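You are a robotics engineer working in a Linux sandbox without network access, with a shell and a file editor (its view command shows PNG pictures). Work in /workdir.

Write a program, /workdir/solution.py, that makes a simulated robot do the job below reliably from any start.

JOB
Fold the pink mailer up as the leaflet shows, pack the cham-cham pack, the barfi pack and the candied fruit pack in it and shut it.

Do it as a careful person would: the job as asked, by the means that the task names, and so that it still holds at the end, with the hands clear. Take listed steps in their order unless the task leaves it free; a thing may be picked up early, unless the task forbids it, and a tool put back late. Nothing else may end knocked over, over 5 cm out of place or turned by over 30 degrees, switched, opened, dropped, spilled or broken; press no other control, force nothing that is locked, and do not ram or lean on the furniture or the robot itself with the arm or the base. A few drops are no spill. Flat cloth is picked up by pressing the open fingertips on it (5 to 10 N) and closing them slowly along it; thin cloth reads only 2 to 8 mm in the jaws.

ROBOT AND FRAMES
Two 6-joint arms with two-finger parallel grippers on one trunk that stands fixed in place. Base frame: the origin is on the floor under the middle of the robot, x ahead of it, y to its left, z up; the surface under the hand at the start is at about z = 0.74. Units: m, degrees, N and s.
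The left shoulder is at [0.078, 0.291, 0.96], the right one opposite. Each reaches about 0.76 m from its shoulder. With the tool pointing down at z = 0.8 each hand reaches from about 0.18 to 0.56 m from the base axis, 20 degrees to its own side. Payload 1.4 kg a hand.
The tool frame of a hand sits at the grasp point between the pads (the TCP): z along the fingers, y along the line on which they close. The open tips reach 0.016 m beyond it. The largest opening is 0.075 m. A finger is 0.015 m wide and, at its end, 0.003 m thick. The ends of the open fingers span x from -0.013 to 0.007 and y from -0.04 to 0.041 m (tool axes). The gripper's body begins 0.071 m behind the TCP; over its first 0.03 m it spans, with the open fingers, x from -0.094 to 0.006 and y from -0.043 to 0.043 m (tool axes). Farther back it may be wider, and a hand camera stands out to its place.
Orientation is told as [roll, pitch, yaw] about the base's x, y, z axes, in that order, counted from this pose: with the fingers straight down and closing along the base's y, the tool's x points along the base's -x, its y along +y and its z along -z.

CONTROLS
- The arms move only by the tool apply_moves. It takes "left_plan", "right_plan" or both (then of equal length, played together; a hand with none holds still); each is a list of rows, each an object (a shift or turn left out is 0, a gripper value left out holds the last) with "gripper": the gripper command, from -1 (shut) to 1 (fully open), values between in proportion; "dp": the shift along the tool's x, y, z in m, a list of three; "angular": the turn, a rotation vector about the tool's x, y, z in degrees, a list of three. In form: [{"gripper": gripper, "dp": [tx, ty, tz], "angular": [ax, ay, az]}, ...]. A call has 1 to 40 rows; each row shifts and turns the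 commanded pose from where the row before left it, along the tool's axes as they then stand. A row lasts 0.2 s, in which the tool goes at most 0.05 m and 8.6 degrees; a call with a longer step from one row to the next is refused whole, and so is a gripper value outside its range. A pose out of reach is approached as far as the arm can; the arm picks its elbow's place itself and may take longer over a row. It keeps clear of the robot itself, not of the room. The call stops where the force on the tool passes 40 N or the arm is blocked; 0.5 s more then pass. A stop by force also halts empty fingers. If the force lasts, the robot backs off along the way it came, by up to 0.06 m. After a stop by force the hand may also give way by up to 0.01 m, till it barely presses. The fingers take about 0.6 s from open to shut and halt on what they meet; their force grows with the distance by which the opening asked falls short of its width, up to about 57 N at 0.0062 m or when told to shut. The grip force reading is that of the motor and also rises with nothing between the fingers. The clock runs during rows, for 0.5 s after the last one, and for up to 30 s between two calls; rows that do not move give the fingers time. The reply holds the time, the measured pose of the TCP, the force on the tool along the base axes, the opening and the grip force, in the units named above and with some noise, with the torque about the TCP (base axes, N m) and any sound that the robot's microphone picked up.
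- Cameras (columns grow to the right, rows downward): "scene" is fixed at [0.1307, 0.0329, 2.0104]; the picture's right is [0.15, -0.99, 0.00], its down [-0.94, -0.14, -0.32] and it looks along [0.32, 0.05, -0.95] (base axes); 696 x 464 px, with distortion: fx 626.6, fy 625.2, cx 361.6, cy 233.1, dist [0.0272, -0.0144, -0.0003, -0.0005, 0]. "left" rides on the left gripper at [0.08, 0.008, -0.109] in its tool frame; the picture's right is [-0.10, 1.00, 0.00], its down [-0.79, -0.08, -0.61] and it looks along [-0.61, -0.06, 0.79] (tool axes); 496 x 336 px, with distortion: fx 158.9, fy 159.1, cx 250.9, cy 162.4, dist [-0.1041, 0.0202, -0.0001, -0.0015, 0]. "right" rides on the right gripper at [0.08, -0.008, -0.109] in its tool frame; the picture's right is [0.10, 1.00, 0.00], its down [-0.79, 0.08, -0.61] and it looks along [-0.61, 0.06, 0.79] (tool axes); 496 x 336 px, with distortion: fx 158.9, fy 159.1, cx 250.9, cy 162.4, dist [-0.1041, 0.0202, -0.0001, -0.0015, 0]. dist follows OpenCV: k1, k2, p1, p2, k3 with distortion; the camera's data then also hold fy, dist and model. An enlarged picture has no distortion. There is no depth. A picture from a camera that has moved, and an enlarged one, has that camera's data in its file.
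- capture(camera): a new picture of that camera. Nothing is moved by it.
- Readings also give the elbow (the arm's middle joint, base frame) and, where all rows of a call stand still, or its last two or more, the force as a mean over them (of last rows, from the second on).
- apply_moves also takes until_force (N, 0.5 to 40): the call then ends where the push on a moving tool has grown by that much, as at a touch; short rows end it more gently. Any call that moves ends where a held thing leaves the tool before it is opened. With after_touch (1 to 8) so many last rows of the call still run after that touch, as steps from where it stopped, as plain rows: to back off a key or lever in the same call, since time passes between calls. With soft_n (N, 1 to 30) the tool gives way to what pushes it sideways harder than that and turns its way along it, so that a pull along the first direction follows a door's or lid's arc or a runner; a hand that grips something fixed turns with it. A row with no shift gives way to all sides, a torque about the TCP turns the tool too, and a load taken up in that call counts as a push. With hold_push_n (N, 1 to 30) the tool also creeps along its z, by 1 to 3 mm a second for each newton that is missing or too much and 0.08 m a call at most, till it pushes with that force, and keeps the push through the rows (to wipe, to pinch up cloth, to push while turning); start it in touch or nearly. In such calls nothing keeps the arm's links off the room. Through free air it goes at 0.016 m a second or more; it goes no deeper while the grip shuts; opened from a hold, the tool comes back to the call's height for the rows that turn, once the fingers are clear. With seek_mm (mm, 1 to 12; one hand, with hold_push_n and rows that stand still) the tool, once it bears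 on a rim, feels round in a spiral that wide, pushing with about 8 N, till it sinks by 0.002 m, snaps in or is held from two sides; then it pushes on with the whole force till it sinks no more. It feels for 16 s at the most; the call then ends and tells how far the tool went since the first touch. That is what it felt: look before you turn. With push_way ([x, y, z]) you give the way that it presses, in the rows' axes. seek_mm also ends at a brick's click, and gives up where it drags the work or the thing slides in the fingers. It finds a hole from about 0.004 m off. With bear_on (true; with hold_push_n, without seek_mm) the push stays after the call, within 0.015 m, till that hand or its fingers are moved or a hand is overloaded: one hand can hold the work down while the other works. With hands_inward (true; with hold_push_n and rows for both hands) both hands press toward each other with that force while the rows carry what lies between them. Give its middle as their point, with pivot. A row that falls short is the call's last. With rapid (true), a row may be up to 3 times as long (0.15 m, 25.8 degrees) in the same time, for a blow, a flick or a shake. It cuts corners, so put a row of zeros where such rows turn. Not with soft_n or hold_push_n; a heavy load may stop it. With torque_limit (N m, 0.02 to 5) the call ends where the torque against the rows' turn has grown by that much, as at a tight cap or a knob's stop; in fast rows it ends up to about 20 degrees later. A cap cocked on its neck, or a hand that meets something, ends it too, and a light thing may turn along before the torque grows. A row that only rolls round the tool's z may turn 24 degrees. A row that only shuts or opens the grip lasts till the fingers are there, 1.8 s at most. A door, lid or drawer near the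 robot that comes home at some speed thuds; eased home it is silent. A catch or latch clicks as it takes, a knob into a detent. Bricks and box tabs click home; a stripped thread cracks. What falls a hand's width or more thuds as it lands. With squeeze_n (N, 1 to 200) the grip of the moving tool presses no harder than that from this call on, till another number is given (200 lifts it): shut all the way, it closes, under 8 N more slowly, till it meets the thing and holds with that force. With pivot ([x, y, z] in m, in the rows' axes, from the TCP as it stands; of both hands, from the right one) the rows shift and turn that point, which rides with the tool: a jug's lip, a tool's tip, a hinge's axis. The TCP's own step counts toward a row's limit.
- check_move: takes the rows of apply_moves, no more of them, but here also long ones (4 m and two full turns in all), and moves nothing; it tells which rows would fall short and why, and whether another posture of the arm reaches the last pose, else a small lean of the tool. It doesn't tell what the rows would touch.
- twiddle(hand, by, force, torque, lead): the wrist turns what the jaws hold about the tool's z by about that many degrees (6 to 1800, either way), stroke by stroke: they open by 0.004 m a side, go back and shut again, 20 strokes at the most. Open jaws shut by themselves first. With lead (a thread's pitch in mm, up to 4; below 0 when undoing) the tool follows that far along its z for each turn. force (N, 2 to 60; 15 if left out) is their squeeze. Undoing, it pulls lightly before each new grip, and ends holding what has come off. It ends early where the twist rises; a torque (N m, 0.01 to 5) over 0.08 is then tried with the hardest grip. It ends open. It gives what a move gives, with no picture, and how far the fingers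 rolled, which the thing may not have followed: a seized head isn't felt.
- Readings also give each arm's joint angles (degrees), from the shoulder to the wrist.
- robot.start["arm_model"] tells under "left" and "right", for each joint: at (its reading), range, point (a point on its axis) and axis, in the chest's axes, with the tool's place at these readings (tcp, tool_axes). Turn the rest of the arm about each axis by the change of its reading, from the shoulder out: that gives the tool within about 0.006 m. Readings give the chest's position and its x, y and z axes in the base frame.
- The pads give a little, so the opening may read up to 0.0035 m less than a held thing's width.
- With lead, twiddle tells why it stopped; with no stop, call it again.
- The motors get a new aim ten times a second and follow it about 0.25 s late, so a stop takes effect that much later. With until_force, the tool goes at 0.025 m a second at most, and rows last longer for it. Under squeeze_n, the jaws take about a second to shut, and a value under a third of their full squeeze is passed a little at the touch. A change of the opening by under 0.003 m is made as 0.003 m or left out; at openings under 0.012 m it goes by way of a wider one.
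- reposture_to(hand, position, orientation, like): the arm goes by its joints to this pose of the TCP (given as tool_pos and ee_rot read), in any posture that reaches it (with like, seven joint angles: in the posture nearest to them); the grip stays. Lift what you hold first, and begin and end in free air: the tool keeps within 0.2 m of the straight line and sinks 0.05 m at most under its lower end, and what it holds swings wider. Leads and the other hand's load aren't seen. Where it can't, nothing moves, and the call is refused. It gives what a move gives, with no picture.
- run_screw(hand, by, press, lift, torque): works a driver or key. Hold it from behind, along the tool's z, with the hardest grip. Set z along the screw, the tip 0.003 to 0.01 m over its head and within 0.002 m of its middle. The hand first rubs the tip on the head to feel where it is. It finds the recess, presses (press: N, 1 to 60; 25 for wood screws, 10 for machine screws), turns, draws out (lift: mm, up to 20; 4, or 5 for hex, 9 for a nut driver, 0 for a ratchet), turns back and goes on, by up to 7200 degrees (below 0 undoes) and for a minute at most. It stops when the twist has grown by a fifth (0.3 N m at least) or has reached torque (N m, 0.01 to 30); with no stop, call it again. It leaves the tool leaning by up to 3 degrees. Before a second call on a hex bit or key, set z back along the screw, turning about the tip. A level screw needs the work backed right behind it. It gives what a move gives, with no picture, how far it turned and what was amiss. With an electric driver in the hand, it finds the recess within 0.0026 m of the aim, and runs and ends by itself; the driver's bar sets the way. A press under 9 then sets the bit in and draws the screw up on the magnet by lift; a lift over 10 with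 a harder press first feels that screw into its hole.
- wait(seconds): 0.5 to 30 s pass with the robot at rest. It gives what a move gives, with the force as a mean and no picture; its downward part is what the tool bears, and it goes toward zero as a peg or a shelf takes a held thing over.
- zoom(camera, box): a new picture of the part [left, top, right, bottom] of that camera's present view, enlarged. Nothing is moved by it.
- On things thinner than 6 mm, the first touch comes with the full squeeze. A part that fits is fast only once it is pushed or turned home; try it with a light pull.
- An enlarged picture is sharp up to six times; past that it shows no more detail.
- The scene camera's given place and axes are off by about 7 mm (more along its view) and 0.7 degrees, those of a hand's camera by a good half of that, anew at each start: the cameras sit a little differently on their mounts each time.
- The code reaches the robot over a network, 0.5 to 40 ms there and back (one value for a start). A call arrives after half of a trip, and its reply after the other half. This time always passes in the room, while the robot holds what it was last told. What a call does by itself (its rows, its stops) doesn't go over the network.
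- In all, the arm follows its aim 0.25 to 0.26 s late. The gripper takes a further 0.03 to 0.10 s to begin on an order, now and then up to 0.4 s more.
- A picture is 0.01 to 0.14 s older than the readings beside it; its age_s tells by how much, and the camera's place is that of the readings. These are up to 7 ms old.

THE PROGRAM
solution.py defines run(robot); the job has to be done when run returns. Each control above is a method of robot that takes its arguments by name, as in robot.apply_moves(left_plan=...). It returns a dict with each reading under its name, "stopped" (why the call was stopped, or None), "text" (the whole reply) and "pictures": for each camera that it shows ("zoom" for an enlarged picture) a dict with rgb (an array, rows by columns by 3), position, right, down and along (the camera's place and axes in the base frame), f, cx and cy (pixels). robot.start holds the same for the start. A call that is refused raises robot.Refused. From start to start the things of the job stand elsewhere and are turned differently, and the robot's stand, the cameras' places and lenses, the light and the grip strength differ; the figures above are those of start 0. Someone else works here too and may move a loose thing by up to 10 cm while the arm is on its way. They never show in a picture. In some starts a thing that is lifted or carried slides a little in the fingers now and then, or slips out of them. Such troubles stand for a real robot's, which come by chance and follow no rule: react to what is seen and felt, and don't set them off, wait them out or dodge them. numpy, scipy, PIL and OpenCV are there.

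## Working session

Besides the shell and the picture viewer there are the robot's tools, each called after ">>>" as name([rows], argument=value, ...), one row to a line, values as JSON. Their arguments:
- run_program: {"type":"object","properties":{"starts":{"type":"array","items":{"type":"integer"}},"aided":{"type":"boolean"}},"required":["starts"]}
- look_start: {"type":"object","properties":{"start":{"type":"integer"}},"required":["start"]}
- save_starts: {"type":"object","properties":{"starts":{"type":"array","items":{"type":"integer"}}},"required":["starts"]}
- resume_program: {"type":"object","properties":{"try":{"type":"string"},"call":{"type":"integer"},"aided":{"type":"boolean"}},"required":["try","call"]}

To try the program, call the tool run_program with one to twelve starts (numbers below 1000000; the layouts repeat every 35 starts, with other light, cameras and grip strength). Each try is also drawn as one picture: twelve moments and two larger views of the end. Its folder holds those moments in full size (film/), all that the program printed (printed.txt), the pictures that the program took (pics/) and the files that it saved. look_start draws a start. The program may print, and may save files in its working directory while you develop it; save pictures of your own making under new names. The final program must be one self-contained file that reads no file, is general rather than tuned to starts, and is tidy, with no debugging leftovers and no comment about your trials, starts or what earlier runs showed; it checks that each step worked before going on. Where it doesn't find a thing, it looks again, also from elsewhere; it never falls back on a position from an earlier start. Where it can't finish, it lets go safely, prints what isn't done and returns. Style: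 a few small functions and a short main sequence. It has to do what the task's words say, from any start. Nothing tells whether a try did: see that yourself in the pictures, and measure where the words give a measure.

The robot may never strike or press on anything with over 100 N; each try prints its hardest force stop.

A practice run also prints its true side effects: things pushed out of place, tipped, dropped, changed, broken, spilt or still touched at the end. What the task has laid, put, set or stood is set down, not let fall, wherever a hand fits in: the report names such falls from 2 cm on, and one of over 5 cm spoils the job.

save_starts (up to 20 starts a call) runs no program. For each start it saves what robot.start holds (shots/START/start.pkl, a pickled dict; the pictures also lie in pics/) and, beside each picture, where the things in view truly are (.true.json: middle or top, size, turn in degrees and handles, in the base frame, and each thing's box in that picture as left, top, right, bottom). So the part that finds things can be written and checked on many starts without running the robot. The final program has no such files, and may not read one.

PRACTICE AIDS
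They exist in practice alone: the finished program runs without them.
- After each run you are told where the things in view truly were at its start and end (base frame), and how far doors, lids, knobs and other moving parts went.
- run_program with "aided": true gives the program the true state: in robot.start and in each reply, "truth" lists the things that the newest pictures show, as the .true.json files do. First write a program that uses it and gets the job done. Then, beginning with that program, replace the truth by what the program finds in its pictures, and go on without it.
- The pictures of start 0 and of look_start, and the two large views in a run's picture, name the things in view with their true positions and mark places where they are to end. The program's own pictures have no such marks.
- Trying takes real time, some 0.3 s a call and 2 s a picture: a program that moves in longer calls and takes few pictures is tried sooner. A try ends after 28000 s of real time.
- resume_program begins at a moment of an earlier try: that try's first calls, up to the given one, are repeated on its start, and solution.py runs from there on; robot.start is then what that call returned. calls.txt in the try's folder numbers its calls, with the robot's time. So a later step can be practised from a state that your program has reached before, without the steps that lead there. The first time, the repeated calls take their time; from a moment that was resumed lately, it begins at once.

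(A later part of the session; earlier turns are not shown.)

```bash
cd /workdir; cat src/a_core.py src/b_model.py
```

```text
"""Fold the pink mailer, pack the three packs in it and shut it.

Lengths are in millimetres and angles in degrees. A pose is a 4 x 4 matrix. The mailer's own frame has its
origin under the middle of its floor, u along the long side, v toward the lid and z up.
"""
import re

import cv2
import numpy as np
from scipy.optimize import least_squares
from scipy.spatial.transform import Rotation

TABLE = 740.0
CARD = 3.0
TIP = 16.0
JOINTS = [0, 1, 3, 4, 5, 6]
SAG = np.array([0, 0.05, 0.3, 0.1, 0, 0])
SLACK = 10
STIFFNESS = np.array([80, 80, 80, 10, 10, 10])
X, Y, Z = np.eye(3)


class Failed(Exception):
    """A step did not work out."""


# ---------------------------------------------------------------- poses

def rot(vector):
    return cv2.Rodrigues(np.radians(np.asarray(vector, float)))[0]


def rot_vector(matrix):
    return np.degrees(Rotation.from_matrix(matrix[:3, :3]).as_rotvec())


def pose(position=(0, 0, 0), rotation=np.eye(3)):
    result = np.eye(4)
    result[:3, :3], result[:3, 3] = rotation, position
    return result


def turn_about(point, vector):
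    rotation = rot(vector)
    return pose(point - rotation @ point, rotation)


def nudge(six):
    return pose(six[:3], rot(six[3:]))


def inverse(frame):
    return pose(-frame[:3, :3].T @ frame[:3, 3], frame[:3, :3].T)


def place(frame, points):
    return np.asarray(points, float) @ frame[:3, :3].T + frame[:3, 3]


def unit(vector):
    vector = np.asarray(vector, float)
    return vector / (np.linalg.norm(vector, axis=-1, keepdims=True) + 1e-12)


def blend(a, b, share):
    return pose(a[:3, 3] + share * (b[:3, 3] - a[:3, 3]),
                rot(share * rot_vector(b[:3, :3] @ a[:3, :3].T)) @ a[:3, :3])


def aim(position, fingers, camera):
    """Pose of the fingertips with the fingers along one direction and the camera's stick toward another."""
    z = unit(fingers)
    y = unit(np.cross(z, camera))
    return pose(position, np.column_stack([np.cross(y, z), y, z]))


def raised(target, height):
    return pose(height * Z) @ target


def polar(centre, radius, angle):
    return np.add(centre, radius * np.array([np.cos(np.radians(angle)), np.sin(np.radians(angle))]))


def slope(angle):
    return np.tan(np.radians(angle))


def wrap(angle):
    return (angle + 180) % 360 - 180


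def gap(a, b):
    return np.linalg.norm(a[:3, 3] - b[:3, 3]), np.linalg.norm(rot_vector(a[:3, :3] @ b[:3, :3].T))


# ---------------------------------------------------------------- arms

class Hand:
    """One arm: its kinematics, its calibration and what it was last told."""

    def __init__(self, start, name):
        model = start["arm_model"][name]
        chest = np.array(start["chest position"])
        self.name, self.side = name, 1 if name == "left" else -1
        self.zero, self.range = np.array(model["at"])[JOINTS], np.array(model["range"])[JOINTS]
        self.range[2, 0] = 18
        self.points = 1000 * (np.array(model["point"])[JOINTS] + chest)
        self.axes = unit(np.array(model["axis"])[JOINTS])
        self.tool = pose(1000 * (model["tcp"] + chest), Rotation.from_matrix(np.array(model["tool_axes"]).T).as_matrix())
        self.offsets, self.base = np.zeros(6), np.eye(4)
        self.lead, self.load, self.doubt, self.opening = np.zeros(6), np.zeros(6), 0.5, 75.0
        self.read(start)
        self.goal, self.command = self.q.copy(), self.reading
        self.mount = inverse(self.tips()) @ camera_pose(start["pictures"][name])

    def read(self, reply):
        rotation = Rotation.from_euler("xyz", reply[self.name + "_ee_rot"], degrees=True).as_matrix()
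        self.reading = pose(1000 * np.array(reply[self.name + "_tool_pos"]), rotation @ np.diag([-1, 1, -1]))
        self.q = self.solve(self.reading, np.array(reply[self.name + "_joint angles"])[JOINTS])[0]
        self.width = 1000 * reply[self.name + "_gripper_width"]

    def chain(self, q):
        """Tool pose, joint points and joint axes as the motors reckon them."""
        frame, points, axes = np.eye(4), [], []
        for point, axis, angle in zip(self.points, self.axes, q - self.zero):
            points.append(place(frame, point))
            axes.append(frame[:3, :3] @ axis)
            frame = frame @ turn_about(point, axis * angle)
        return frame @ self.tool, np.array(points), np.array(axes)

    def solve(self, target, q):
        """Joint angles for a tool pose, and by how much they miss it."""
        for _ in range(40):
            tool, points, axes = self.chain(q)
            error = np.r_[target[:3, 3] - tool[:3, 3], 2 * rot_vector(target[:3, :3] @ tool[:3, :3].T)]
            miss = np.linalg.norm(error)
            if miss < 0.03:
                break
            jacobian = np.vstack([np.radians(np.cross(axes, tool[:3, 3] - points)).T, 2 * axes.T])
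            step = np.linalg.solve(jacobian.T @ jacobian + (0.005 + 0.02 * miss) * np.eye(6), jacobian.T @ error)
            q = np.clip(q + step, *self.range.T)
        return q, miss

    def tips(self, q=None):
        """True pose of the point between the fingertips."""
        return self.base @ self.chain((self.q if q is None else q) + self.offsets)[0] @ pose(TIP * Z)

    def joints_for(self, tips, q):
        q, miss = self.solve(inverse(self.base) @ tips @ pose(-TIP * Z), q + self.offsets)
        return q - self.offsets, miss

    def posture_for(self, tips, slack=1):
        """Joint angles for a fingertip pose with the elbow up and the wrist the usual way round, or None."""
        best = (None, slack)
        for roll in (0, -85, 85):
            start = np.array([-20 * self.side, 35, 90, 20, 90, roll], float)
            best = min(best, self.joints_for(tips, start), key=lambda found: found[1])
            if best[1] < 0.5:
                break
        return best[0]

    def reaches(self, *targets):
        """Whether the arm gets to all these poses with something to spare."""
        for target in targets:
            far = np.linalg.norm(place(target, [-44, 0, -185]) - self.points[1]) > 600
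            q = None if far else self.posture_for(target)
            if q is None or q[2] < 25 or abs(q[3]) > 80 or abs(q[5]) > 108:
                return False
        return True

    def route(self, *targets):
        """Fingertip poses along straight lines, turned on the way as the wrist's joints allow."""
        path, q = [], self.goal
        for target in targets:
            end = self.posture_for(target, SLACK)
            if end is None:
                raise Failed(f"the {self.name} hand cannot reach {target[:3, 3].round()}")
            for share in (0.25, 0.5, 0.75, 1):
                path.append(pose(blend(self.tips(q), target, share)[:3, 3], self.tips(q + share * (end - q))[:3, :3]))
            q = end
        return path

    def friction(self, q):
        """How far each joint trails its aim."""
        points = self.chain(q)[1]
        reach = np.linalg.norm((points[4] - points[0])[:2])
        return np.array([0.31, 0.25 + reach / 700, 0.42, 0.2, 0.48, 0.43])

    def give(self, q, load):
        """How far each joint gives way when the fingertips exert a force (N) and a torque (N m)."""
        tool, points, axes = self.chain(q)
        levers = np.cross(axes, place(tool, TIP * Z) - points) / 1000
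        return np.degrees((levers @ load[:3] + axes @ load[3:]) / STIFFNESS)

    def commands(self, path):
        """Tool poses to command so that the soft joints follow a path of fingertip poses, loads and openings."""
        result, q, lead = [], self.goal, self.lead
        for target, load, opening in path:
            new, miss = self.joints_for(target, q)
            if miss > SLACK:
                raise Failed(f"the {self.name} hand cannot reach {target[:3, 3].round()}")
            lead, q = np.clip(lead + (new - q) / 0.12, -1, 1), new
            aimed = np.clip(q + lead * self.friction(q) - SAG + self.give(q, load), *self.range.T)
            result.append((self.chain(aimed)[0], q, lead, load, opening))
        return result

    def resync(self):
        """After a move through free air, correct the record of the commanded pose by where the arm came to rest."""
        implied = self.chain(self.q + self.lead * self.friction(self.q) - SAG)[0]
        self.command = blend(self.command, implied, self.doubt)
        self.doubt = max(0.15, self.doubt / (1 + self.doubt))


def camera_pose(picture):
    axes = np.column_stack([picture["right"], picture["down"], picture["along"]])
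    return pose(1000 * np.array(picture["position"]), Rotation.from_matrix(axes).as_matrix())


def row_between(a, b):
    step = inverse(a) @ b
    return {"dp": (step[:3, 3] / 1000).tolist(), "angular": rot_vector(step).tolist()}


class Rig:
    """The robot with both hands and its cameras."""

    def __init__(self, robot):
        self.robot = robot
        self.left, self.right = self.hands = Hand(robot.start, "left"), Hand(robot.start, "right")
        self.scene = camera_pose(robot.start["pictures"]["scene"])
        self.gains, self.clicks = dict.fromkeys(robot.start["pictures"], 1), 0

    def move(self, plans, step=25.0, grip=None, rest=0, **options):
        """Lead hands through stations, at so many mm a row; plans maps a hand to a station or to a list of them.

        A station is a fingertip pose, or a tuple of such a pose, the load that the hand is to exert there and
        perhaps its opening.
        """
        def station(hand, target, load=(), opening=None):
            return target, np.r_[load, np.zeros(6)][:6], hand.opening if opening is None else opening

        for hand, opening in (grip or {}).items():
            hand.opening = opening
        plans = {h: [station(h, h.tips(h.goal), h.load)] + [station(h, *(s if isinstance(s, tuple) else [s]))
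                                                            for s in (p if isinstance(p, list) else [p])]
                 for h, p in plans.items()}
        length = max(map(len, plans.values()))
        plans = {h: p + p[-1:] * (length - len(p)) for h, p in plans.items()}
        paths = {h: [] for h in plans}
        for i in range(1, length):
            gaps = np.array([[*gap(p[i - 1][0], p[i][0]), np.linalg.norm(p[i][1] - p[i - 1][1])] for p in plans.values()])
            count = max(1, int(np.ceil((gaps / [step, min(7, step), 2.5]).max() - 0.01)))
            for hand, p in plans.items():
                (a, *from_a), (b, *to_b) = p[i - 1:i + 1]
                paths[hand] += [(blend(a, b, t), *(x + t * (y - x) for x, y in zip(from_a, to_b)))
                                for t in np.arange(1, count + 1) / count]
        self.play(self.in_short_rows({h: h.commands(p + p[-1:] * rest) for h, p in paths.items()}), **options)

    @staticmethod
    def in_short_rows(commands):
        rows = {hand: [] for hand in commands}
        last = {hand: hand.command for hand in commands}
        for steps in zip(*commands.values()):
            gaps = np.array([gap(last[hand], s[0]) for hand, s in zip(commands, steps)]).max(0)
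            count = int(max(gaps[0] / 48, gaps[1] / 8.3)) + 1
            for hand, (target, *state) in zip(commands, steps):
                rows[hand] += [(blend(last[hand], target, (k + 1) / count), *state) for k in range(count)]
                last[hand] = target
        return rows

    def play(self, rows, **options):
        """Send the rows, going on after those that fall a little short or after which a grip comes free."""
        while any(rows.values()):
            parts = {hand: steps[:40] for hand, steps in rows.items()}
            plans = {hand.name + "_plan": [dict(row_between(before, s[0]), gripper=s[-1] / 37.5 - 1)
                                           for before, s in zip([hand.command] + [s[0] for s in part], part)]
                     for hand, part in parts.items()}
            reply = self.robot.apply_moves(**plans, **options)
            self.clicks += "click" in reply["text"]
            stop = re.search(r"row (\d+)", reply["stopped"] or "")
            short = re.search(r"(\w+) hand out of reach.*?row (\d+).*?short by ([\d.]+) m and ([\d.]+) deg", reply["text"])
            played = max(1, int(stop[1] if stop else short[2] if short else 40))
            for hand, part in parts.items():
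                before, now = ([(hand.command,)] + part[:played])[-2:]
                hand.command, hand.goal, hand.lead, hand.load, hand.opening = now
                if short and short[1] == hand.name:
                    missing = np.array([1000 * float(short[3]), float(short[4])]) / np.maximum(gap(before[0], now[0]), 1)
                    hand.command, hand.doubt = blend(now[0], before[0], min(1, missing.max())), 1.0
            for hand in self.hands:
                hand.read(reply)
                if reply["stopped"]:
                    hand.command, hand.doubt = hand.reading, 1.0
            if reply["stopped"] and "left the tool" not in reply["stopped"] or short and float(short[3]) > 0.03:
                for hand in self.hands:
                    hand.goal, (hand.lead, hand.load) = hand.q, np.zeros((2, 6))
                raise Failed(reply["stopped"] or short[0])
            rows = {hand: steps[played:] for hand, steps in rows.items()}
            rows = self.in_short_rows(rows) if stop or short else rows

    def travel(self, targets, grip=None):
        """Take hands through free air to a pose, or through a list of them; the jaws open at once but close halfway."""
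        plans = {}
        for hand, poses in targets.items():
            route, opening = hand.route(*(poses if isinstance(poses, list) else [poses])), (grip or {}).get(hand, hand.opening)
            plans[hand] = [(target, (), opening if i > 1 else max(opening, hand.opening)) for i, target in enumerate(route)]
        self.move(plans, step=35, grip={hand: plan[0][2] for hand, plan in plans.items()}, rest=1)
        for hand in targets:
            hand.resync()

    def grip(self, openings, rest=3, **options):
        """Open or shut the jaws of hands where they are."""
        self.move({hand: (hand.tips(hand.goal), hand.load) for hand in openings}, grip=openings, rest=rest, **options)

    def back_off(self, hands, back=0, up=0):
        """Take the load off hands and draw them back along their fingers, then up."""
        starts = {hand: hand.tips(hand.goal) for hand in hands}
        self.move({hand: [start, start @ pose(-back * Z), raised(start @ pose(-back * Z), up)]
                   for hand, start in starts.items()}, step=15)

    def view(self, hand=None):
        """A new picture of a hand's camera or of the scene camera."""
        name = hand.name if hand else "scene"
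        view = View(self.robot.capture(camera=name)["pictures"][name], name, hand.q if hand else None)
        self.interpret(view)
        return view

    def interpret(self, view):
        """Give a picture the pose and the colour balance that its camera is known to have."""
        hand = {hand.name: hand for hand in self.hands}.get(view.name)
        view.frame = hand.tips(view.q) @ hand.mount if hand else self.scene
        view.gain = self.gains[view.name]


# ---------------------------------------------------------------- pictures

def project(lens, frame, points):
    local = place(inverse(frame), points)
    x, y = (local[..., i] / np.maximum(local[..., 2], 1) for i in (0, 1))
    if "dist" in lens:
        k1, k2, p1, p2 = lens["dist"][:4]
        r = np.minimum(x * x + y * y, 5)
        f = 1 + k1 * r + k2 * r * r
        x, y = x * f + 2 * p1 * x * y + p2 * (r + 2 * x * x), y * f + p1 * (r + 2 * y * y) + 2 * p2 * x * y
    return np.stack([lens["cx"] + lens["f"] * x, lens["cy"] + lens.get("fy", lens["f"]) * y], -1)


class View:
    """A picture with the pose of its camera."""

    def __init__(self, picture, name, q):
        self.name, self.q, self.frame, self.gain = name, q, None, 1
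        self.lens = {key: value for key, value in picture.items() if key != "rgb"}
        self.image = cv2.GaussianBlur(np.asarray(picture["rgb"], np.float32)[..., :3], (0, 0), 0.6)

    def sample(self, pixels):
        """Colours at a grid of pixels; black outside the picture."""
        return cv2.remap(self.image, pixels.astype(np.float32), None, cv2.INTER_LINEAR) * np.float32(self.gain)

    def colours(self, points):
        return self.sample(project(self.lens, self.frame, points))


def ramp(values, low, high):
    return np.clip((values - low) / (high - low), 0, 1)


def magenta(colours):
    return (colours[..., 0] + colours[..., 2]) / 2 - colours[..., 1]


def pinkness(colours):
    return magenta(colours) / (colours.mean(-1) + 25)


def hsv(colours):
    return np.moveaxis(cv2.cvtColor(colours / 255, cv2.COLOR_RGB2HSV), -1, 0)


def in_sight(colours):
    """0 where a picture ends or shows the black and blue-grey robot, else 1."""
    hue, saturation, value = hsv(colours)
    brown = np.maximum(0, colours[..., 0] - colours[..., 2]) / 128
    return ramp(value + brown, 0.1, 0.2) * ~((abs(hue - 212) < 16) & (value < 0.5) & (saturation > 0.2))


def pink(colours):
    """1 for the mailer's colour, -1 for any other, 0 for no telling."""
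    return (2 * ramp(pinkness(colours), 0.025, 0.125) - 1) * in_sight(colours)


def lilac(colours, lit):
    """1 for the mailer's colour where it is nearly as bright as lit, 0 for the maroon that it takes on in shade."""
    (red, green, blue), brightness = np.moveaxis(colours, -1, 0), colours.mean(-1)
    return ramp((blue - green - 0.2 * (red - green)) / (brightness + 25), 0.01, 0.05) * ramp(brightness / lit, 0.58, 0.72)


def tinted(low, high, least, slant, dimmest=0.1):
    """The same for a range of hues with a least saturation and value; in shade the hue falls as the saturation rises."""
    def evidence(colours):
        hue, saturation, value = hsv(colours)
        hue, shade = (hue + 30) % 360 - 30, np.maximum(0, saturation - least - 0.18)
        share = ramp(hue + slant * shade, low - 4, low + 4) * ramp(hue + 35 * shade, high + 4, high - 4)
        share *= ramp(saturation, least - 0.07, least + 0.07) * ramp(value, dimmest - 0.05, dimmest + 0.05)
        return (2 * share - 1) * in_sight(colours)
    return evidence


# ---------------------------------------------------------------- the mailer

def panels():
    """Name -> (parent, a point of the crease, its axis, outline) in the flat blank, parents first."""
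    def both(half):
        return half + [(-u, v) for u, v in half[::-1]]

    ear = [(85, 55), (130, 55), (133.5, 59), (133.5, 92.3), (109, 106.7), (85, 107.4)]
    result = {
        "floor": (None, (0, 0), X, both([(88.3, -51.5), (88.3, 51.5)])),
        "front": ("floor", (0, -51.5), -X, both([(4, -99.6), (8.8, -103.5), (10.5, -109.3), (86, -109.3), (86, -51.5)])),
        "back": ("floor", (0, 51.5), X, both([(86, 51.5), (86, 110)])),
        "lid": ("back", (0, 109.5), X, both([(78, 110), (78, 209.5)])),
        "flap": ("lid", (0, 209), X, both([(73, 209.5), (73, 242), (70.3, 252), (63, 259.6), (53, 262.3)])),
    }
    for s in (1, -1):
        def side(outline):
            return [(s * u, v) for u, v in outline[::s]]

        result.update({
            ("front ear", s): ("front", (s * 85, 0), -s * Y, side([(u, -v) for u, v in ear[::-1]])),
            ("back ear", s): ("back", (s * 85, 0), -s * Y, side(ear)),
            ("wing", s): ("lid", (s * 76.7, 0), -s * Y, side(
                [(78, 112.7), (93, 118), (106.5, 130), (126.5, 155.7), (126.5, 186.3), (78, 203.3)])),
            ("outer", s): ("floor", (s * 88.3, 0), -s * Y, side([(88.3, -53), (147, -53), (147, 53), (88.3, 53)])),
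            ("top", s): (("outer", s), (s * 146.4, 0), -s * Y, side([(147, -49.2), (153.2, -49), (153.2, 49), (147, 49.2)])),
            ("inner", s): (("top", s), (s * 153.2, 0), -s * Y, side([(153.2, -49), (210.6, -46.3), (210.6, 46.3), (153.2, 49)])),
        })
    return {name: (parent, np.array([*point, CARD / 2]), axis, np.array(outline, float))
            for name, (parent, point, axis, outline) in result.items()}


PANELS = panels()


def inside(outline, points):
    """Which of the points lie in the polygon."""
    (ax, ay), (bx, by) = outline.T, np.roll(outline, -1, 0).T
    x, y = points[..., 0, None], points[..., 1, None]
    crossing = ((ay > y) != (by > y)) & (x < ax + (y - ay) * (bx - ax) / (by - ay + 1e-9))
    return crossing.sum(-1) % 2 == 1


def on_blank(points):
    return np.any([inside(outline, points) for *_, outline in PANELS.values()], 0)


def rim(outline, spacing):
    """Points along a polygon's sides, clear of the corners, with their outward normals."""
    points, normals = [], []
    for a, b in zip(outline, np.roll(outline, -1, 0)):
        length = np.linalg.norm(b - a)
        if length > 6:
            along = (b - a) / length
            for t in np.linspace(2.5, length - 2.5, int(length / spacing) + 1):
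                points.append([*(a + t * along), 0])
                normals.append([along[1], -along[0], 0])
    return np.array(points), np.array(normals)


def blank_rim():
    points, normals = (np.vstack(part) for part in zip(*(rim(p[3], 5) for p in PANELS.values())))
    free = ~on_blank(points + 4 * normals) & ~on_blank(points + 1.5 * normals)
    return points[free] + CARD * Z, normals[free]


BLANK_RIM = blank_rim()


def on_table(x, y, angle):
    return pose([x, y, TABLE], rot(angle * Z))


def angle_of(frame):
    return np.degrees(np.arctan2(frame[1, 0], frame[0, 0]))


class Box:
    """Where the mailer stands and how far each crease is folded."""

    def __init__(self, frame, angles=None):
        self.frame, self.angles = frame, dict.fromkeys(PANELS, 0.0) | (angles or {})

    def bent(self, angles):
        return Box(self.frame, self.angles | angles)

    def following(self, hand):
        """The same mailer, shifted by as much as a hand that grips it stands off its aim."""
        return Box(pose((hand.tips() - hand.tips(hand.goal))[:3, 3] * [1, 1, 0]) @ self.frame, self.angles)

    def panel(self, name):
        """Pose that takes a panel from its place in the flat blank to where it is now."""
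        parent, point, axis, _ = PANELS[name]
        return self.frame if parent is None else self.panel(parent) @ turn_about(point, axis * self.angles[name])

    def at(self, point, name="floor"):
        return place(self.panel(name), point)

    def way(self, vector, name="floor"):
        return self.panel(name)[:3, :3] @ np.asarray(vector, float)

    def local(self, point, name):
        """Where a point of a panel is in the mailer's frame."""
        return place(inverse(self.frame), self.at(point, name))

    def solids(self):
        """The corners of each panel."""
        frames = {None: self.frame}
        for name, (parent, point, axis, outline) in PANELS.items():
            frames[name] = frames[parent] @ turn_about(point, axis * self.angles[name])
            yield place(frames[name], np.column_stack([outline, np.full(len(outline), CARD - 0.5)]))


def flat(frame):
    return list(Box(frame).solids())


def cuboid(frame, size):
    return place(frame, [[x, y, z] for x in (-0.5, 0.5) for y in (-0.5, 0.5) for z in (0, 1)] * np.array(size))


class Pack:
    """A pack: its size along u, v and z and its spot once packed, its colour on the table and in the mailer, its pose."""

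    def __init__(self, name, size, spot, colour, shaded):
        self.name, self.size, self.spot, self.colour, self.shaded, self.frame = name, size, spot, colour, shaded, None

    def solids(self, frame=None):
        return [cuboid(self.frame if frame is None else frame, self.size)]


def packs():
    return [Pack("cham-cham pack", (100, 45, 24), (9, 13, 3), tinted(42, 75, 0.36, 35, 0.18), tinted(31, 80, 0.36, 0)),
            Pack("barfi pack", (75, 40, 20), (-29, 12, 27), tinted(148, 203, 0.26, 200), tinted(100, 203, 0.22, 0)),
            Pack("candied fruit pack", (40, 55, 20), (43, 11, 27), tinted(2, 35, 0.4, 0, 0.18), tinted(2, 30, 0.45, 0))]
```

```bash
cd /workdir; cat src/c_sight.py src/d_calib.py src/e_work.py
```

```text
# ---------------------------------------------------------------- finding things

CELL = 5
GRID = np.dstack(np.meshgrid(np.arange(100, 900, CELL), np.arange(-650, 650, CELL), [TABLE]))


def filled(shape, point_sets):
    mask = np.zeros(shape[:2], np.uint8)
    for points in point_sets:
        cv2.fillConvexPoly(mask, cv2.convexHull(np.int32(16 * np.clip(points, -2000, 2000))), 1, shift=4)
    return mask


def clearance(cells):
    """Each cell's distance from the nearest of the given cells."""
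    return CELL * np.minimum(cv2.distanceTransform(np.uint8(cells == 0), cv2.DIST_L2, 5), 999)


def footprint(solids, margin=0):
    """The cells of the table under solids or within a margin of them."""
    cells = filled(GRID.shape, [(corners - GRID[0, 0])[:, :2] / CELL for corners in solids])
    return clearance(cells) <= margin if margin else cells > 0


def cell_of(points):
    column, row = np.moveaxis(np.round((points - GRID[0, 0])[..., :2] / CELL).astype(int), -1, 0)
    return np.clip(row, 0, GRID.shape[0] - 1), np.clip(column, 0, GRID.shape[1] - 1)


def mosaic(views, evidence, height):
    """What the pictures tell on average about each cell of a level plane."""
    colours = [view.colours(GRID + height * Z) for view in views]
    return sum(map(evidence, colours)) / (sum(map(in_sight, colours)) + 0.3)


def search(evidence, solids, angles):
    """The pose on the table in which a thing covers the evidence best, and how well; solids gives its shape."""
    best, half = (-np.inf, None), int(np.linalg.norm(np.vstack(solids(np.eye(4))), axis=1).max() / CELL) + 4
    for angle in angles:
        shape = footprint(solids(pose(GRID[half, half], rot(angle * Z))))[:2 * half + 1, :2 * half + 1]
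        template = (1.4 * shape - 0.4 * (clearance(shape) <= 15)) / shape.sum()
        score = cv2.filter2D(np.float32(evidence), -1, np.float32(template), borderType=cv2.BORDER_CONSTANT)
        cell = np.unravel_index(score.argmax(), score.shape)
        best = max(best, (score[cell], on_table(*GRID[cell][:2], angle)), key=lambda found: found[0])
    return best[::-1]


class Window:
    """Evidence from the part of a picture round a point, redrawn without distortion."""

    def __init__(self, view, centre, radius, colour, size):
        eye = view.frame[:3, 3]
        self.frame = aim(eye, centre - eye, view.frame[:3, 0])
        self.lens = {"f": size / 2 / min(1.4, radius / np.linalg.norm(centre - eye)), "cx": size / 2, "cy": size / 2}
        rays = np.dstack(np.meshgrid(*[np.arange(size) - size / 2] * 2, [self.lens["f"]]))
        self.colours = view.colours(place(self.frame, rays))
        self.evidence = np.float32(colour(self.colours))
        ways = rays @ self.frame[:3, :3].T
        self.ground = eye + ways * (TABLE - eye[2]) / np.minimum(ways[..., 2:], -1)

    def outline(self, solids):
        return filled(self.evidence.shape, [project(self.lens, self.frame, corners) for corners in solids])

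    def score(self, solids):
        mask = self.outline(solids)
        return cv2.mean(self.evidence, mask)[0] * cv2.countNonZero(mask)


def agreement(windows, solids):
    """How much of what can be seen of the solids has the right colour, from -1 to 1."""
    seen = np.concatenate([window.evidence[window.outline(solids) > 0] for window in windows])
    return seen.sum() / (np.abs(seen).sum() + 300)


def climb(score, best, steps, rounds):
    """Values that score better than any near them, by a pattern search with halving steps."""
    top = score(best)
    for scale in 0.5 ** np.arange(rounds):
        before = None
        while before != top:
            before = top
            for move in scale * np.vstack([steps, -steps]):
                while (value := score(best + move)) > top:
                    best, top = best + move, value
    return best


def shifted(frame, values):
    return frame @ pose([*values[:2], 0], rot(values[2] * Z))


def fit_box(views, box, names, cluttered):
    """The mailer with its pose and the named creases fitted to its outline in the pictures, and their agreement.

    Where the background is one of the cluttered cells, only a clear lilac counts in full, and maroon counts only
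    once the mailer has shaded sides.
    """
    def varied(values):
        return Box(shifted(box.frame, values), box.angles | dict(zip(names, np.clip(values[3:], 0, 130))))

    def score(values):
        solids = list(varied(values).solids())
        return sum(window.score(solids) for window in windows) - 4 * np.abs(values - expected)[3:].sum()

    corners = np.vstack(list(box.solids()))
    centre = (corners.min(0) + corners.max(0)) / 2
    windows = [Window(view, centre, np.linalg.norm(corners - centre, axis=1).max() + 110, pink, 480) for view in views]
    for window in windows:
        doubtful = cluttered[cell_of(window.ground)]
        lit = np.percentile(np.r_[window.colours[(window.evidence > 0.9) & ~doubtful].mean(-1), 100], 70)
        most = np.interp(lilac(window.colours, lit), [0, 1], [0.5 if box.angles["back"] > 60 else -0.3, 1])
        window.evidence[doubtful] = np.minimum(window.evidence, most)[doubtful]
    expected = np.array([0, 0, 0] + [box.angles[name] for name in names], float)
    steps = np.diag([4, 4, 2] + [8] * len(names))
    values = climb(score, expected, 8 * steps[:3], 5)
    for i in range(3, len(values)):
        values = max([values] + [np.r_[values[:i], angle, values[i + 1:]] for angle in range(0, 130, 10)], key=score)
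    found = varied(climb(score, values, steps, 5))
    return found, agreement(windows, list(found.solids()))


def fit_pack(views, pack, frame, colour, cover=()):
    """The pose of a pack fitted to its outline in the pictures, and their agreement; the solids in cover may hide it."""
    def score(values):
        return sum(window.score(pack.solids(shifted(frame, values))) for window in windows)

    windows = [Window(view, frame[:3, 3], 100, colour, 200) for view in views]
    for window in windows:
        plain = cv2.morphologyEx(window.evidence, cv2.MORPH_CLOSE, cv2.getStructuringElement(cv2.MORPH_ELLIPSE, (19, 19)))
        window.evidence = np.where(plain > 0, plain, window.evidence * (1 - window.outline(cover)))
    found = shifted(frame, climb(score, np.zeros(3), np.diag([8, 8, 16]), 6))
    halo = cuboid(found, np.add(pack.size, [70, 70, 0]))
    return found, agreement(windows, pack.solids(found)) - max(0, agreement(windows, [halo]) + 0.1)


def bare(colours):
    """1 for the colours of the table tops, with or without the window's glare, else 0."""
    hue, saturation, value = hsv(colours)
    wood = (abs(hue - 42) < 22) & (saturation > 0.09) & (saturation < 0.4) & (value > 0.42)
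    green = (abs(hue - 122) < 28) & (abs(saturation - 0.34) < 0.1) & (value > 0.17)
    glare = (value > np.where((abs(hue - 215) < 35) & (saturation > 0.05), 0.45, 0.7)) & (saturation < 0.35)
    return (wood | green | glare & (pinkness(colours) < 0.06)) * in_sight(colours)


def things(views, odd):
    """Those patches of odd-looking cells that are too large or too dark to be a sheen on the table."""
    count, labels = cv2.connectedComponents(cv2.morphologyEx(np.uint8(odd), cv2.MORPH_OPEN, np.ones((5, 5))))
    brightness = mosaic(views, lambda colours: hsv(colours)[2] * in_sight(colours), 0)
    return np.isin(labels, [i for i in range(1, count) if (labels == i).sum() > 450 or brightness[labels == i].mean() < 0.45])


# ---------------------------------------------------------------- calibration on the flat blank

def across(lens, frame, points, normals):
    """Pixels of edge points and the outward unit normals of the edges in the picture."""
    pixels = project(lens, frame, points)
    along = unit(project(lens, frame, points + np.cross(Z, normals)) - pixels)
    return pixels, np.stack([-along[:, 1], along[:, 0]], 1)


def pink_edges(view, pixels, normals, reach):
    """Where pink ends along each normal, and whether it does."""
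    steps = np.arange(-reach - 3, reach + 3.1, 0.5)
    colours = view.sample(pixels[:, None] + steps[:, None] * normals[:, None])
    level, share = magenta(colours), pinkness(colours)
    valid = (share[:, :-12] > 0.06) & (share[:, 12:] < 0.04) & (colours[:, 12:].mean(-1) > 50)
    drop = (level[:, 4:-8] - level[:, 8:-4]) * np.exp(-0.3 * (steps[6:-6] / reach) ** 2)
    rows, peak = np.arange(len(pixels)), np.clip((drop * valid).argmax(1), 1, drop.shape[1] - 2)
    a, b, c = (drop[rows, peak + k] for k in (-1, 0, 1))
    shift = steps[6:-6][peak] + np.clip(0.25 * (a - c) / np.minimum(a + c - 2 * b, -1e-6), -0.5, 0.5)
    return pixels + shift[:, None] * normals, valid[rows, peak] & (b > 5)


def locate_camera(view, blank, reaches=(22, 16, 12, 8, 5, 3, 3)):
    """Pose of a camera that makes the flat blank's outline fit its picture, or None."""
    points, normals = place(blank, BLANK_RIM[0]), BLANK_RIM[1] @ blank[:3, :3].T
    six = np.zeros(6)
    for reach in reaches:
        pixels, ways = across(view.lens, view.frame @ nudge(six), points, normals)
        found, good = pink_edges(view, pixels, ways, reach)
        if good.sum() < 70:
            return None

        def misfit(six):
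            offsets = project(view.lens, view.frame @ nudge(six), points[good]) - found[good]
            return np.r_[(offsets * ways[good]).sum(1), six[:3] / 50, six[3:] / 10]

        fit = least_squares(misfit, six, loss="cauchy", f_scale=reach / 6, x_scale=[5, 5, 5, 1, 1, 1])
        six = fit.x
    return view.frame @ nudge(six) if np.median(np.abs(fit.fun)) < 0.5 else None


def fit_arms(rig, sightings, blank):
    """Joint offsets, bases and camera mounts that explain where the hand cameras saw the blank."""
    given = [(hand.offsets, hand.base, hand.mount) for hand in rig.hands]
    spread = np.r_[[30, 30, 5], np.tile([1, 1, 1, 2, 3, 4, 3, 3, 2, .3, .3, .01, 4, 4, 4, .4, .4, .4], 2)]

    def adopt(values):
        for hand, (offsets, base, mount), own in zip(rig.hands, given, values[3:].reshape(2, 18)):
            hand.offsets, hand.mount = offsets + own[:6], mount @ nudge(own[12:])
            hand.base = pose(own[6:9]) @ turn_about(hand.points[0], own[9:12]) @ base
        return blank @ pose([*values[:2], 0], rot(values[2] * Z))

    def misfit(values):
        moved, errors = adopt(values), [values / spread]
        for hand, q, seen in sightings:
            error = inverse(hand.tips(q)) @ moved @ seen @ inverse(hand.mount)
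            errors += [error[:3, 3] / 0.7, rot_vector(error) / 0.2]
        return np.concatenate(errors)

    fit = least_squares(misfit, np.zeros(len(spread)), loss="soft_l1", f_scale=1.5, x_scale=spread, ftol=1e-4)
    return adopt(fit.x)


def viewpoints(hand, blank):
    """Varied poses from which a hand's camera sees the blank, all on the hand's own side."""
    centre, result = place(blank, [0, 50, 0]), []
    for forward, sideways, height, roll, pitch, yaw in [
            (20, 130, 150, 10, 0, 0), (-40, 120, 110, 40, -10, 50), (40, 130, 100, 35, -25, -40),
            (-50, 160, 170, 5, 10, -70), (-60, 100, 120, 15, -30, -15), (10, 135, 90, 0, -15, 75),
            (60, 170, 140, 45, 5, 10), (0, 130, 100, 20, 12, 35)]:
        s = hand.side
        position = [np.clip(centre[0] + forward, 300, 500), np.clip(centre[1], -80, 80) + s * sideways, TABLE + height]
        target = pose(position, rot(-s * roll * X) @ rot(pitch * Y) @ rot(-s * yaw * Z) @ aim(Z, -Z, -X)[:3, :3])
        while hand.joints_for(target, hand.goal)[1] > 1 or hand.joints_for(target, hand.goal)[0][2] < 25:
            target = blend(target, ready(hand), 0.15)
        result.append(target)
    return result


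def ready(hand):
    return aim([330, hand.side * 230, TABLE + 170], -Z, -X)


def aside(hand):
    return aim([250, hand.side * 420, TABLE + 230], -Z, -X)


def balance(views, blank):
    """Gains that give the blank its usual colour in the pictures of one camera."""
    spots = place(blank, np.dstack(np.meshgrid(np.linspace(-70, 70, 12), np.linspace(-90, 240, 24), [CARD])))
    colours = np.concatenate([view.colours(spots).reshape(-1, 3) for view in views])
    colours = colours[(pinkness(colours) > 0.06) & (colours.mean(1) > 70)]
    if len(colours) < 50:
        return 1
    colour = np.median(colours[pinkness(colours) >= np.median(pinkness(colours))], 0)
    return np.array([1.11, 0.87, 1.02]) * colour.mean() / colour


def calibrate(rig):
    """Find the flat blank and use it to calibrate both arms and all cameras; returns its pose and the pictures."""
    def overview(shift):
        rig.travel({hand: pose([shift, hand.side * shift, 0]) @ aside(hand) for hand in rig.hands})
        return [rig.view(), *map(rig.view, rig.hands)]

    for shift in (0, 40, -40, 80):
        first = overview(shift)
        blank, score = search(mosaic(first if shift else first[:1], pink, CARD), flat, range(0, 360, 3))
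        if score < 0.4:
            continue
        views, sightings = [], []
        for poses in zip(*(viewpoints(hand, blank) for hand in rig.hands)):
            rig.travel(dict(zip(rig.hands, poses)))
            for hand in rig.hands:
                views.append(rig.view(hand))
                seen = locate_camera(views[-1], blank)
                if seen is not None:
                    sightings.append((hand, hand.q, inverse(blank) @ seen))
        views += overview(shift)
        scene = [locate_camera(view, blank) for view in (first[0], views[-3])]
        if any(seen is None for seen in scene) or any(sum(hand is h for h, *_ in sightings) < 4 for hand in rig.hands):
            continue
        before, after = (project(first[0].lens, seen, np.vstack(flat(blank))) for seen in scene)
        if np.abs(after - before).max() > 2.5:
            continue
        moved = fit_arms(rig, sightings, blank)
        rig.scene = moved @ inverse(blank) @ scene[1]
        rig.gains = {name: balance([view for view in views if view.name == name], blank) for name in rig.gains}
        for view in views:
            rig.interpret(view)
        return moved, views
    raise Failed("the flat mailer is nowhere to be seen")


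# ---------------------------------------------------------------- the work place

BLANK_CENTRE = np.array([0, 45, 0])


def lookouts(hand, box):
    """Poses for a look at the mailer from its side and from the front, the better one first."""
    upright = box.angles["back"] > 30
    x, y = np.clip(box.at([0, 35, 0])[:2], [330, -60], [480, 110])
    beside = aim([x, y + hand.side * 170, TABLE + 230 + 60 * upright],
                 [(x - 300) / 800 + 0.22 * upright, -0.58 * hand.side, -1], hand.side * Y)
    before = aim([max(x - 70, 330), y + hand.side * 215, TABLE + 190], [0.21, 0, -1], -X)
    return [before, beside] if upright else [beside, before]


class Work:
    """The robot at its table, with what it has seen of the mailer, the packs and the room round them."""

    def __init__(self, rig):
        blank, self.views = calibrate(rig)
        self.rig, self.box, self.loose, self.others = rig, Box(blank), packs(), np.zeros(GRID.shape[:2], bool)
        table = mosaic(self.views, bare, 0) > 0.45
        self.brink = GRID[..., 0] <= GRID[0, (table[abs(GRID[:, 0, 1]) < 350].mean(0) > 0.25).argmax(), 0] + 10
        for pack in self.loose:
            self.locate(pack, self.views)
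        known = footprint(flat(blank), 12) | footprint([pack.solids()[0] for pack in self.loose], 20)
        self.others = things(self.views, ~table & ~known & ~self.brink)
        right = GRID[self.others & (abs(GRID[..., 0] - 380) < 130) & (GRID[..., 1] < -150)][:, 1].max(initial=-650)
        y = np.clip(right + 275, 0, 50)
        self.front_site = self.farthest([on_table(400 - 5 * i, max(y, 2.5 * i), -86 + min(5 * i, 46)) for i in range(12)])
        self.ear_site = self.farthest([on_table(x, y, -90) for x in range(385, 320, -5)])
        self.turning_centre = self.farthest_centre()
        self.tray_site = on_table(405, np.clip(right + 335, 0, 95), -90)

    def farthest(self, sites):
        """The first of these places for the flat blank that the things behind it leave free, or else the last."""
        return next((site for site in sites if not (footprint(flat(site), 5) & self.others).any()), sites[-1])

    def farthest_centre(self):
        """A place for the blank's centre where it has room to turn."""
        centre, room = place(self.front_site, BLANK_CENTRE), clearance(self.others)
        while centre[0] > 340 and room[cell_of(centre)] < 235:
            centre -= 5 * X
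        return centre

    def look(self, expected=None, hands=None):
        """Draw hands back and fit the mailer to their pictures; expected holds the angles of creases just worked on."""
        expected, hands = expected or {}, hands or self.rig.hands
        guess = self.box.bent(expected)
        for choice in (0, 1):
            self.rig.travel({hand: lookouts(hand, guess)[choice] for hand in hands}, grip=dict.fromkeys(hands, 0))
            self.views = self.views[:choice * len(hands)] + [self.rig.view(hand) for hand in hands]
            self.box, agreed = fit_box(self.views, guess, list(expected), self.others | self.brink)
            if agreed > 0.88:
                return
        if agreed < 0.5:
            raise Failed("the mailer does not look as it should")

    def find(self, pack, views, reach=None):
        """Search pictures for a pack, on the whole table or within reach of its last place; tells whether it is there."""
        cells = footprint(pack.solids(), reach) if reach else ~(self.others & (abs(GRID[..., 1]) > 450))
        evidence = np.where(cells & ~self.brink, mosaic(views, pack.colour, pack.size[2] * 0.7), -1)
        cover = list(self.box.solids()) if self.box.angles["back"] > 30 else []
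        frame, agreed = fit_pack(views, pack, search(evidence, pack.solids, range(0, 180, 12))[0], pack.colour, cover)
        if agreed > 0.4:
            turned = pack.frame is not None and abs(wrap(angle_of(frame) - angle_of(pack.frame))) > 90
            pack.frame = shifted(frame, [0, 0, 180 * turned])
        return agreed > 0.4

    def locate(self, pack, views, reach=None):
        """Find a pack in these pictures, or else look for it all over the table from one place after another."""
        places, more = [(330, 250, 0), (400, 330, 25), (330, 200, -25), (290, 380, 0)], []
        while not (self.find(pack, more) if more else views and self.find(pack, views, reach)):
            if not places:
                raise Failed(f"the {pack.name} is nowhere to be seen")
            x, y, turn = places.pop(0)
            self.rig.travel({h: aim([x, h.side * y, TABLE + 200], -Z, rot(h.side * turn * Z) @ -X) for h in self.rig.hands})
            more += [self.rig.view(), *map(self.rig.view, self.rig.hands)]

    def attempt(self, action, *arguments):
        """Carry out an action; if the robot cannot finish it, let go and draw back. Tells whether it finished."""
        try:
            action(self, *arguments)
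            return True
        except (Failed, self.rig.robot.Refused):
            release(self.rig)
            return False

    def perform(self, expected, action, *arguments):
        """Attempt an action and look at the outcome; expected holds the angles that it should leave."""
        done = self.attempt(action, *arguments)
        self.look(expected if done else {name: self.box.angles[name] for name in expected})
        return done


def release(rig):
    """Open both hands and take them up and away from the work."""
    for hand in rig.hands:
        try:
            rig.move({hand: hand.tips()}, grip={hand: min(75, hand.width + 20)}, rest=2, squeeze_n=200)
            rig.back_off([hand], 40, np.clip(TABLE + 110 - hand.tips()[2, 3], 0, 60))
        except (Failed, rig.robot.Refused):
            continue


# ---------------------------------------------------------------- fingertips

def lean(frame, point, s, out, back, camera=-Y):
    """Fingertip pose at a point of the mailer, the wrist leaning out to side s and back toward the robot."""
    return frame @ aim(point, [-s * slope(out), slope(back), -1], camera)


def lowest(target):
    """The same pose, shifted so that the lowest corner of the shut fingertips takes the place of their middle."""
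    return target @ pose(np.sign(target[2, :3]) * [6, 2.5, 0])


def by_pad(target, behind, opening):
    """The same pose, shifted so that the pad on the side `behind` takes the place of the fingertips' middle."""
    return target @ pose([6 * np.clip(6 * target[2, 0], -1, 1), -np.sign(target[:3, 1] @ behind) * opening / 2, 0])


def over(target, height=100):
    """The same pose, at least so high above the table."""
    return raised(target, max(0, TABLE + height - target[2, 3]))


def hand_on(rig, s):
    """The hand on side s of the mailer and the other one."""
    return (rig.right, rig.left)[::s]


def take_card(rig, grips):
    """Move open hands onto panels and shut them."""
    rig.move(grips, step=12)
    rig.grip(dict.fromkeys(grips, 0))
    if any(not 0.7 < hand.width < 7 for hand in grips):
        raise Failed("the card is not in the jaws")


def slide(rig, paths, force, friction=0.55):
    """Press shut fingertips on something and slide it along the table; paths maps hands to lists of poses."""
    rig.travel({hand: [over(path[0], 70), raised(path[0], 20)] for hand, path in paths.items()}, grip=dict.fromkeys(paths, 0))
    rig.move({hand: [path[0], (path[0], -force * Z)] for hand, path in paths.items()}, step=10)
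    rig.move({hand: [(b, force * (friction * unit(b[:3, 3] - a[:3, 3]) - Z)) for a, b in zip(path, path[1:])]
              for hand, path in paths.items()}, step=5, rest=1)
    rig.back_off(paths, up=50)


def leaning_in(hand, points, camera=None):
    """Poses of a fingertip on points, leaning toward its shoulder as far as it must to reach them, or None."""
    inward = unit((points[0] - hand.points[0]) * [1, 1, 0])
    for tilt in range(14, 40 if camera is None else 60, 5):
        path = [lowest(aim(point, slope(tilt) * inward - Z, -X if camera is None else camera)) for point in points]
        if hand.reaches(path[0], path[len(path) // 2], path[-1], over(path[0], 70)):
            return path
```

```bash
cd /workdir; cat src/f_packs.py
```

```text
# ---------------------------------------------------------------- handling the packs

def hand_balls(opening):
    """Balls (x, y, z, radius) that cover a hand, in the frame of its fingertips."""
    half = opening / 2
    jaw = [(0, half + 2, -6, 7), (-8, half + 3, -22, 13), (-20, half + 6, -45, 20), (-15, half + 12, -80, 27),
           (-65, half + 12, -80, 30)]
    return np.array(jaw + [(x, -y, z, r) for x, y, z, r in jaw]
                    + [(-44, 0, -135, 35), (-44, 0, -190, 50), (35, 0, -138, 20), (87, 0, -136, 26)])


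class Surroundings:
    """What a hand must keep clear of while it handles one pack, as clearances at several heights.

    Other things look larger than they are, so their rims right beside the pack are discounted.
    """

    def __init__(self, work, pack, box):
        packs_ = [other.solids()[0] for other in work.loose if other is not pack]
        panels_ = [(corners[:, 2].max() - TABLE, corners) for corners in box.solids()]
        self.taken = work.others | footprint(packs_) | work.brink
        self.layers = [(height, clearance(cells)) for height, cells in (
            (25, footprint(packs_)), (30, work.others & ~footprint(pack.solids(), 25)),
            (95, work.others & ~footprint(pack.solids(), 55)),
            (62, footprint([corners for top, corners in panels_ if top > 10])),
            (280, footprint([corners for top, corners in panels_ if top > 70])))]

    def admit(self, tips, opening):
        balls = hand_balls(opening)
        centres, radii = place(tips, balls[:, :3]), balls[:, 3]
        return not any(((centres[:, 2] - radii < TABLE + height) & (room[cell_of(centres)] < radii)).any()
                       for height, room in self.layers)


def holding(pack, turn, pitch):
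    """Fingertip pose in a pack's frame for a grip with the camera toward its x, turned by an angle."""
    return pose(rotation=rot(turn * Z)) @ aim([0, 0, pack.size[2] - 11], -Z - slope(pitch) * X, X)


def opening_for(pack, turn):
    return min(75, pack.size[0 if turn % 180 else 1] + 22)


def hands_for(rig, frame):
    """The hand on the side of a place and, near the middle, the other one too."""
    return [hand for hand in rig.hands[::1 if frame[1, 3] > 0 else -1] if hand.side * frame[1, 3] > -90]


def choose_grip(rig, pack, frames, around, any_side=False):
    """A hand, turn and pitch with which a pack can be held in all these frames, or None."""
    turns = (0, 180, 90, 270) if any_side and pack.size[0] < 60 else (0, 180)
    for hand in hands_for(rig, frames[0]):
        for pitch in (12, 22, 32, 40):
            for turn in turns:
                grips = [frame @ holding(pack, turn, pitch) for frame in frames]
                if all(around.admit(grip, opening_for(pack, turn)) for grip in grips) \
                        and hand.reaches(*grips, *(raised(grip, 70) for grip in grips)):
                    return hand, turn, pitch


def pick_up(work, pack, also=None):
    """Look at a pack from close by, grip it and lift it; returns the hand, turn and pitch of the grip.

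    With also, the grip is one that serves to put it down in that frame as well.
    """
    rig, around = work.rig, Surroundings(work, pack, work.box)
    for _ in range(4):
        choice = choose_grip(rig, pack, [pack.frame] + ([] if also is None else [also]), around, also is not None)
        if choice is None:
            raise Failed(f"there is no room to grip the {pack.name}")
        hand, turn, pitch = choice
        grip, opening = pack.frame @ holding(pack, turn, pitch), opening_for(pack, turn)
        rig.travel({hand: raised(grip, 70)}, grip={hand: 75})
        before = pack.frame
        work.locate(pack, [rig.view(hand)], 120)
        if np.all(np.less(gap(before, pack.frame), (15, 12))):
            break
    grip = pack.frame @ holding(pack, turn, pitch)
    rig.move({hand: [raised(grip, 40), grip]}, grip={hand: opening}, step=15, rest=1)
    rig.grip({hand: 0}, rest=8, squeeze_n=7)
    rig.move({hand: raised(grip, 20)}, step=10)
    check_held(hand, pack, turn)
    return choice


def check_held(hand, pack, turn):
    if abs(hand.width + 1.5 - pack.size[0 if turn % 180 else 1]) > 5:
        raise Failed(f"the {pack.name} is not in the jaws")


def deliver(rig, hand, pack, turn, poses):
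    """Take a pack that has just been lifted through poses; if the arm cannot, lower it again where it was."""
    lifted = hand.tips(hand.goal)
    try:
        rig.travel({hand: poses})
    except (Failed, rig.robot.Refused):
        rig.travel({hand: [over(lifted, hand.tips()[2, 3] - TABLE), raised(lifted, -20)]})
        raise
    check_held(hand, pack, turn)


def set_aside(work, pack, goal):
    """Lift a pack and set it down elsewhere on the table."""
    rig = work.rig
    hand, turn, pitch = pick_up(work, pack, goal)
    start, end = (frame @ holding(pack, turn, pitch) for frame in (pack.frame, goal))
    deliver(rig, hand, pack, turn, [raised(start, 40), raised(end, 40)])
    rig.move({hand: end}, step=10, rest=2)
    rig.grip({hand: opening_for(pack, turn)}, squeeze_n=200)
    rig.back_off([hand], up=70)
    pack.frame = goal
    work.find(pack, [rig.view(hand)], 60)


def pull(work, pack, hand, path):
    """Draw a pack that cannot be gripped where it lies nearer, with the fingertips hooked over its far edge."""
    slide(work.rig, {hand: path}, force=2)
    pack.frame = pose(path[-1][:3, 3] - path[0][:3, 3]) @ pack.frame
    work.look()
    work.locate(pack, work.views + [work.rig.view()], 120)


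def hooking(hand, pack, way, around):
    """Poses that draw a pack along a way from behind its far edge, or from as near to that as the hand reaches."""
    far = 1 / np.max(np.abs(unit(way) @ pack.frame[:3, :3]) / np.divide(pack.size, 2))
    for beyond in (14, 8, 2, -10):
        start = place(pack.frame, (pack.size[2] - 11) * Z) - (far + beyond) * unit(way)
        for camera in (-X, hand.side * Y, -hand.side * Y):
            path = leaning_in(hand, [start + share * (way + beyond * unit(way)) for share in (0, 0.5, 1)], camera)
            if path and all(around.admit(tips, 0) and place(tips, [87, 0, -136])[2] > TABLE + 45 for tips in path):
                return path


def plan_pull(work, pack, around):
    """A hand and the poses that draw a pack about toward its shoulder to a spot where it can be gripped, or None."""
    blocked = (around.taken | footprint(work.box.solids())) & ~footprint(pack.solids(), 5)
    for turn in (0, 15, -15, 30, -30, 45, -45, 60, -60):
        for hand in hands_for(work.rig, pack.frame):
            for length in range(60, 180, 20):
                way = length * rot(turn * Z) @ unit((hand.points[0] - pack.frame[:3, 3]) * [1, 1, 0])
                goals = [pose(share * way) @ pack.frame for share in (0.7, 1)]
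                if (footprint([np.vstack(pack.solids() + pack.solids(goals[1]))]) & blocked).any():
                    break
                if all(choose_grip(work.rig, pack, [goal], around, True) for goal in goals):
                    if path := hooking(hand, pack, way, around):
                        return hand, path
                    break


def plan_aside(work, pack, around, suits):
    """A spot near by and in easy reach that suits and to which the pack can be lifted, or None."""
    def effort(spot):
        stretch = min(np.linalg.norm((spot - hand.points[0])[:2]) for hand in work.rig.hands)
        return np.linalg.norm(spot - pack.frame[:3, 3]) + 2 * max(0, stretch - 500)

    taken = (clearance(around.taken) < 15) | footprint(work.box.solids())
    spots = GRID[::3, ::3][clearance(taken)[::3, ::3] > 20]
    for spot in sorted(spots, key=effort)[:900]:
        for turn in (0, 30, -30, 60, -60, 90, -90):
            goal = on_table(*spot[:2], angle_of(pack.frame) + turn)
            if not (footprint(pack.solids(goal)) & taken).any() and suits(goal) \
                    and choose_grip(work.rig, pack, [pack.frame, goal], around, True):
                return goal


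def rearrange(work, pack, suits):
    """Bring a pack to a spot that suits."""
    for _ in range(5):
        if suits(pack.frame, 0):
            return
        around = Surroundings(work, pack, work.box)
        if choose_grip(work.rig, pack, [pack.frame], around, True):
            goal = plan_aside(work, pack, around, lambda goal: suits(goal, 10))
            done = goal is None or work.attempt(set_aside, pack, goal)
        else:
            goal = plan_pull(work, pack, around)
            done = goal is None or work.attempt(pull, pack, *goal)
        if goal is None:
            return
        if not done:
            work.locate(pack, [])


def make_room(work):
    """Move those packs that lie where the mailer is to be folded, or where they could not be gripped later."""
    frames = itinerary(work, work.box.frame) + [work.ear_site, work.tray_site]
    frames = [blend(a, b, share) for a, b in zip(frames, frames[1:]) for share in np.linspace(0, 1, 12)]
    needed = [corners for frame in frames for corners in flat(frame)] + [cuboid(work.tray_site, (480, 70, 0))]
    room = clearance(footprint(needed))
    tray = Box(work.tray_site, TRAY)
    for pack in sorted(work.loose, key=lambda pack: -room[cell_of(pack.frame[:3, 3])]):
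        later = Surroundings(work, pack, tray)
        rearrange(work, pack, lambda frame, spare: room[footprint(pack.solids(frame))].min() > 8 + spare
                  and choose_grip(work.rig, pack, [frame], later))


def put_in(work, pack):
    """Carry a pack to its spot in the mailer and set it down there, leaning away from the upright lid."""
    rig, frame = work.rig, work.box.frame
    hand, turn, pitch = pick_up(work, pack)
    s, tilt = -hand.side, 19
    seat = pose(np.add(pack.spot, [0, 0, pack.size[1] / 2 * np.sin(np.radians(tilt))]), rot(tilt * X))
    down = frame @ seat @ holding(pack, 0 if s > 0 else 180, pitch)
    above = pose(work.box.way([0, -slope(tilt), 1]) * (80 - pack.spot[2])) @ down
    beside = pose(work.box.way([s * 130, -25, 20])) @ above
    route = [raised(hand.tips(hand.goal), 70)]
    if place(inverse(frame), pack.frame[:3, 3])[1] > 70:
        route.append(pose(work.box.at([s * 215, 70, 100]), route[0][:3, :3]))
    deliver(rig, hand, pack, turn, route + [beside, above])
    rig.move({hand: down}, step=10, rest=2)
    rig.grip({hand: pack.size[1] + 7}, squeeze_n=200)
    rig.move({hand: [above, beside]})


def is_packed(work, pack):
    """Whether the last pictures show the pack on its spot."""
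    spot = work.box.frame @ pose(pack.spot)
    found, agreed = fit_pack(work.views, pack, spot, pack.shaded)
    return agreed > 0.2 and gap(found, spot)[0] < 30


def pack_all(work):
    """Put the packs in, in the order named."""
    for pack in list(work.loose):
        for _ in range(4):
            rearrange(work, pack, lambda frame, _: choose_grip(work.rig, pack, [frame], Surroundings(work, pack, work.box)))
            work.perform({}, put_in, pack)
            if is_packed(work, pack):
                break
            work.locate(pack, [])
        else:
            raise Failed(f"the {pack.name} could not be put in")
        work.loose.remove(pack)
```

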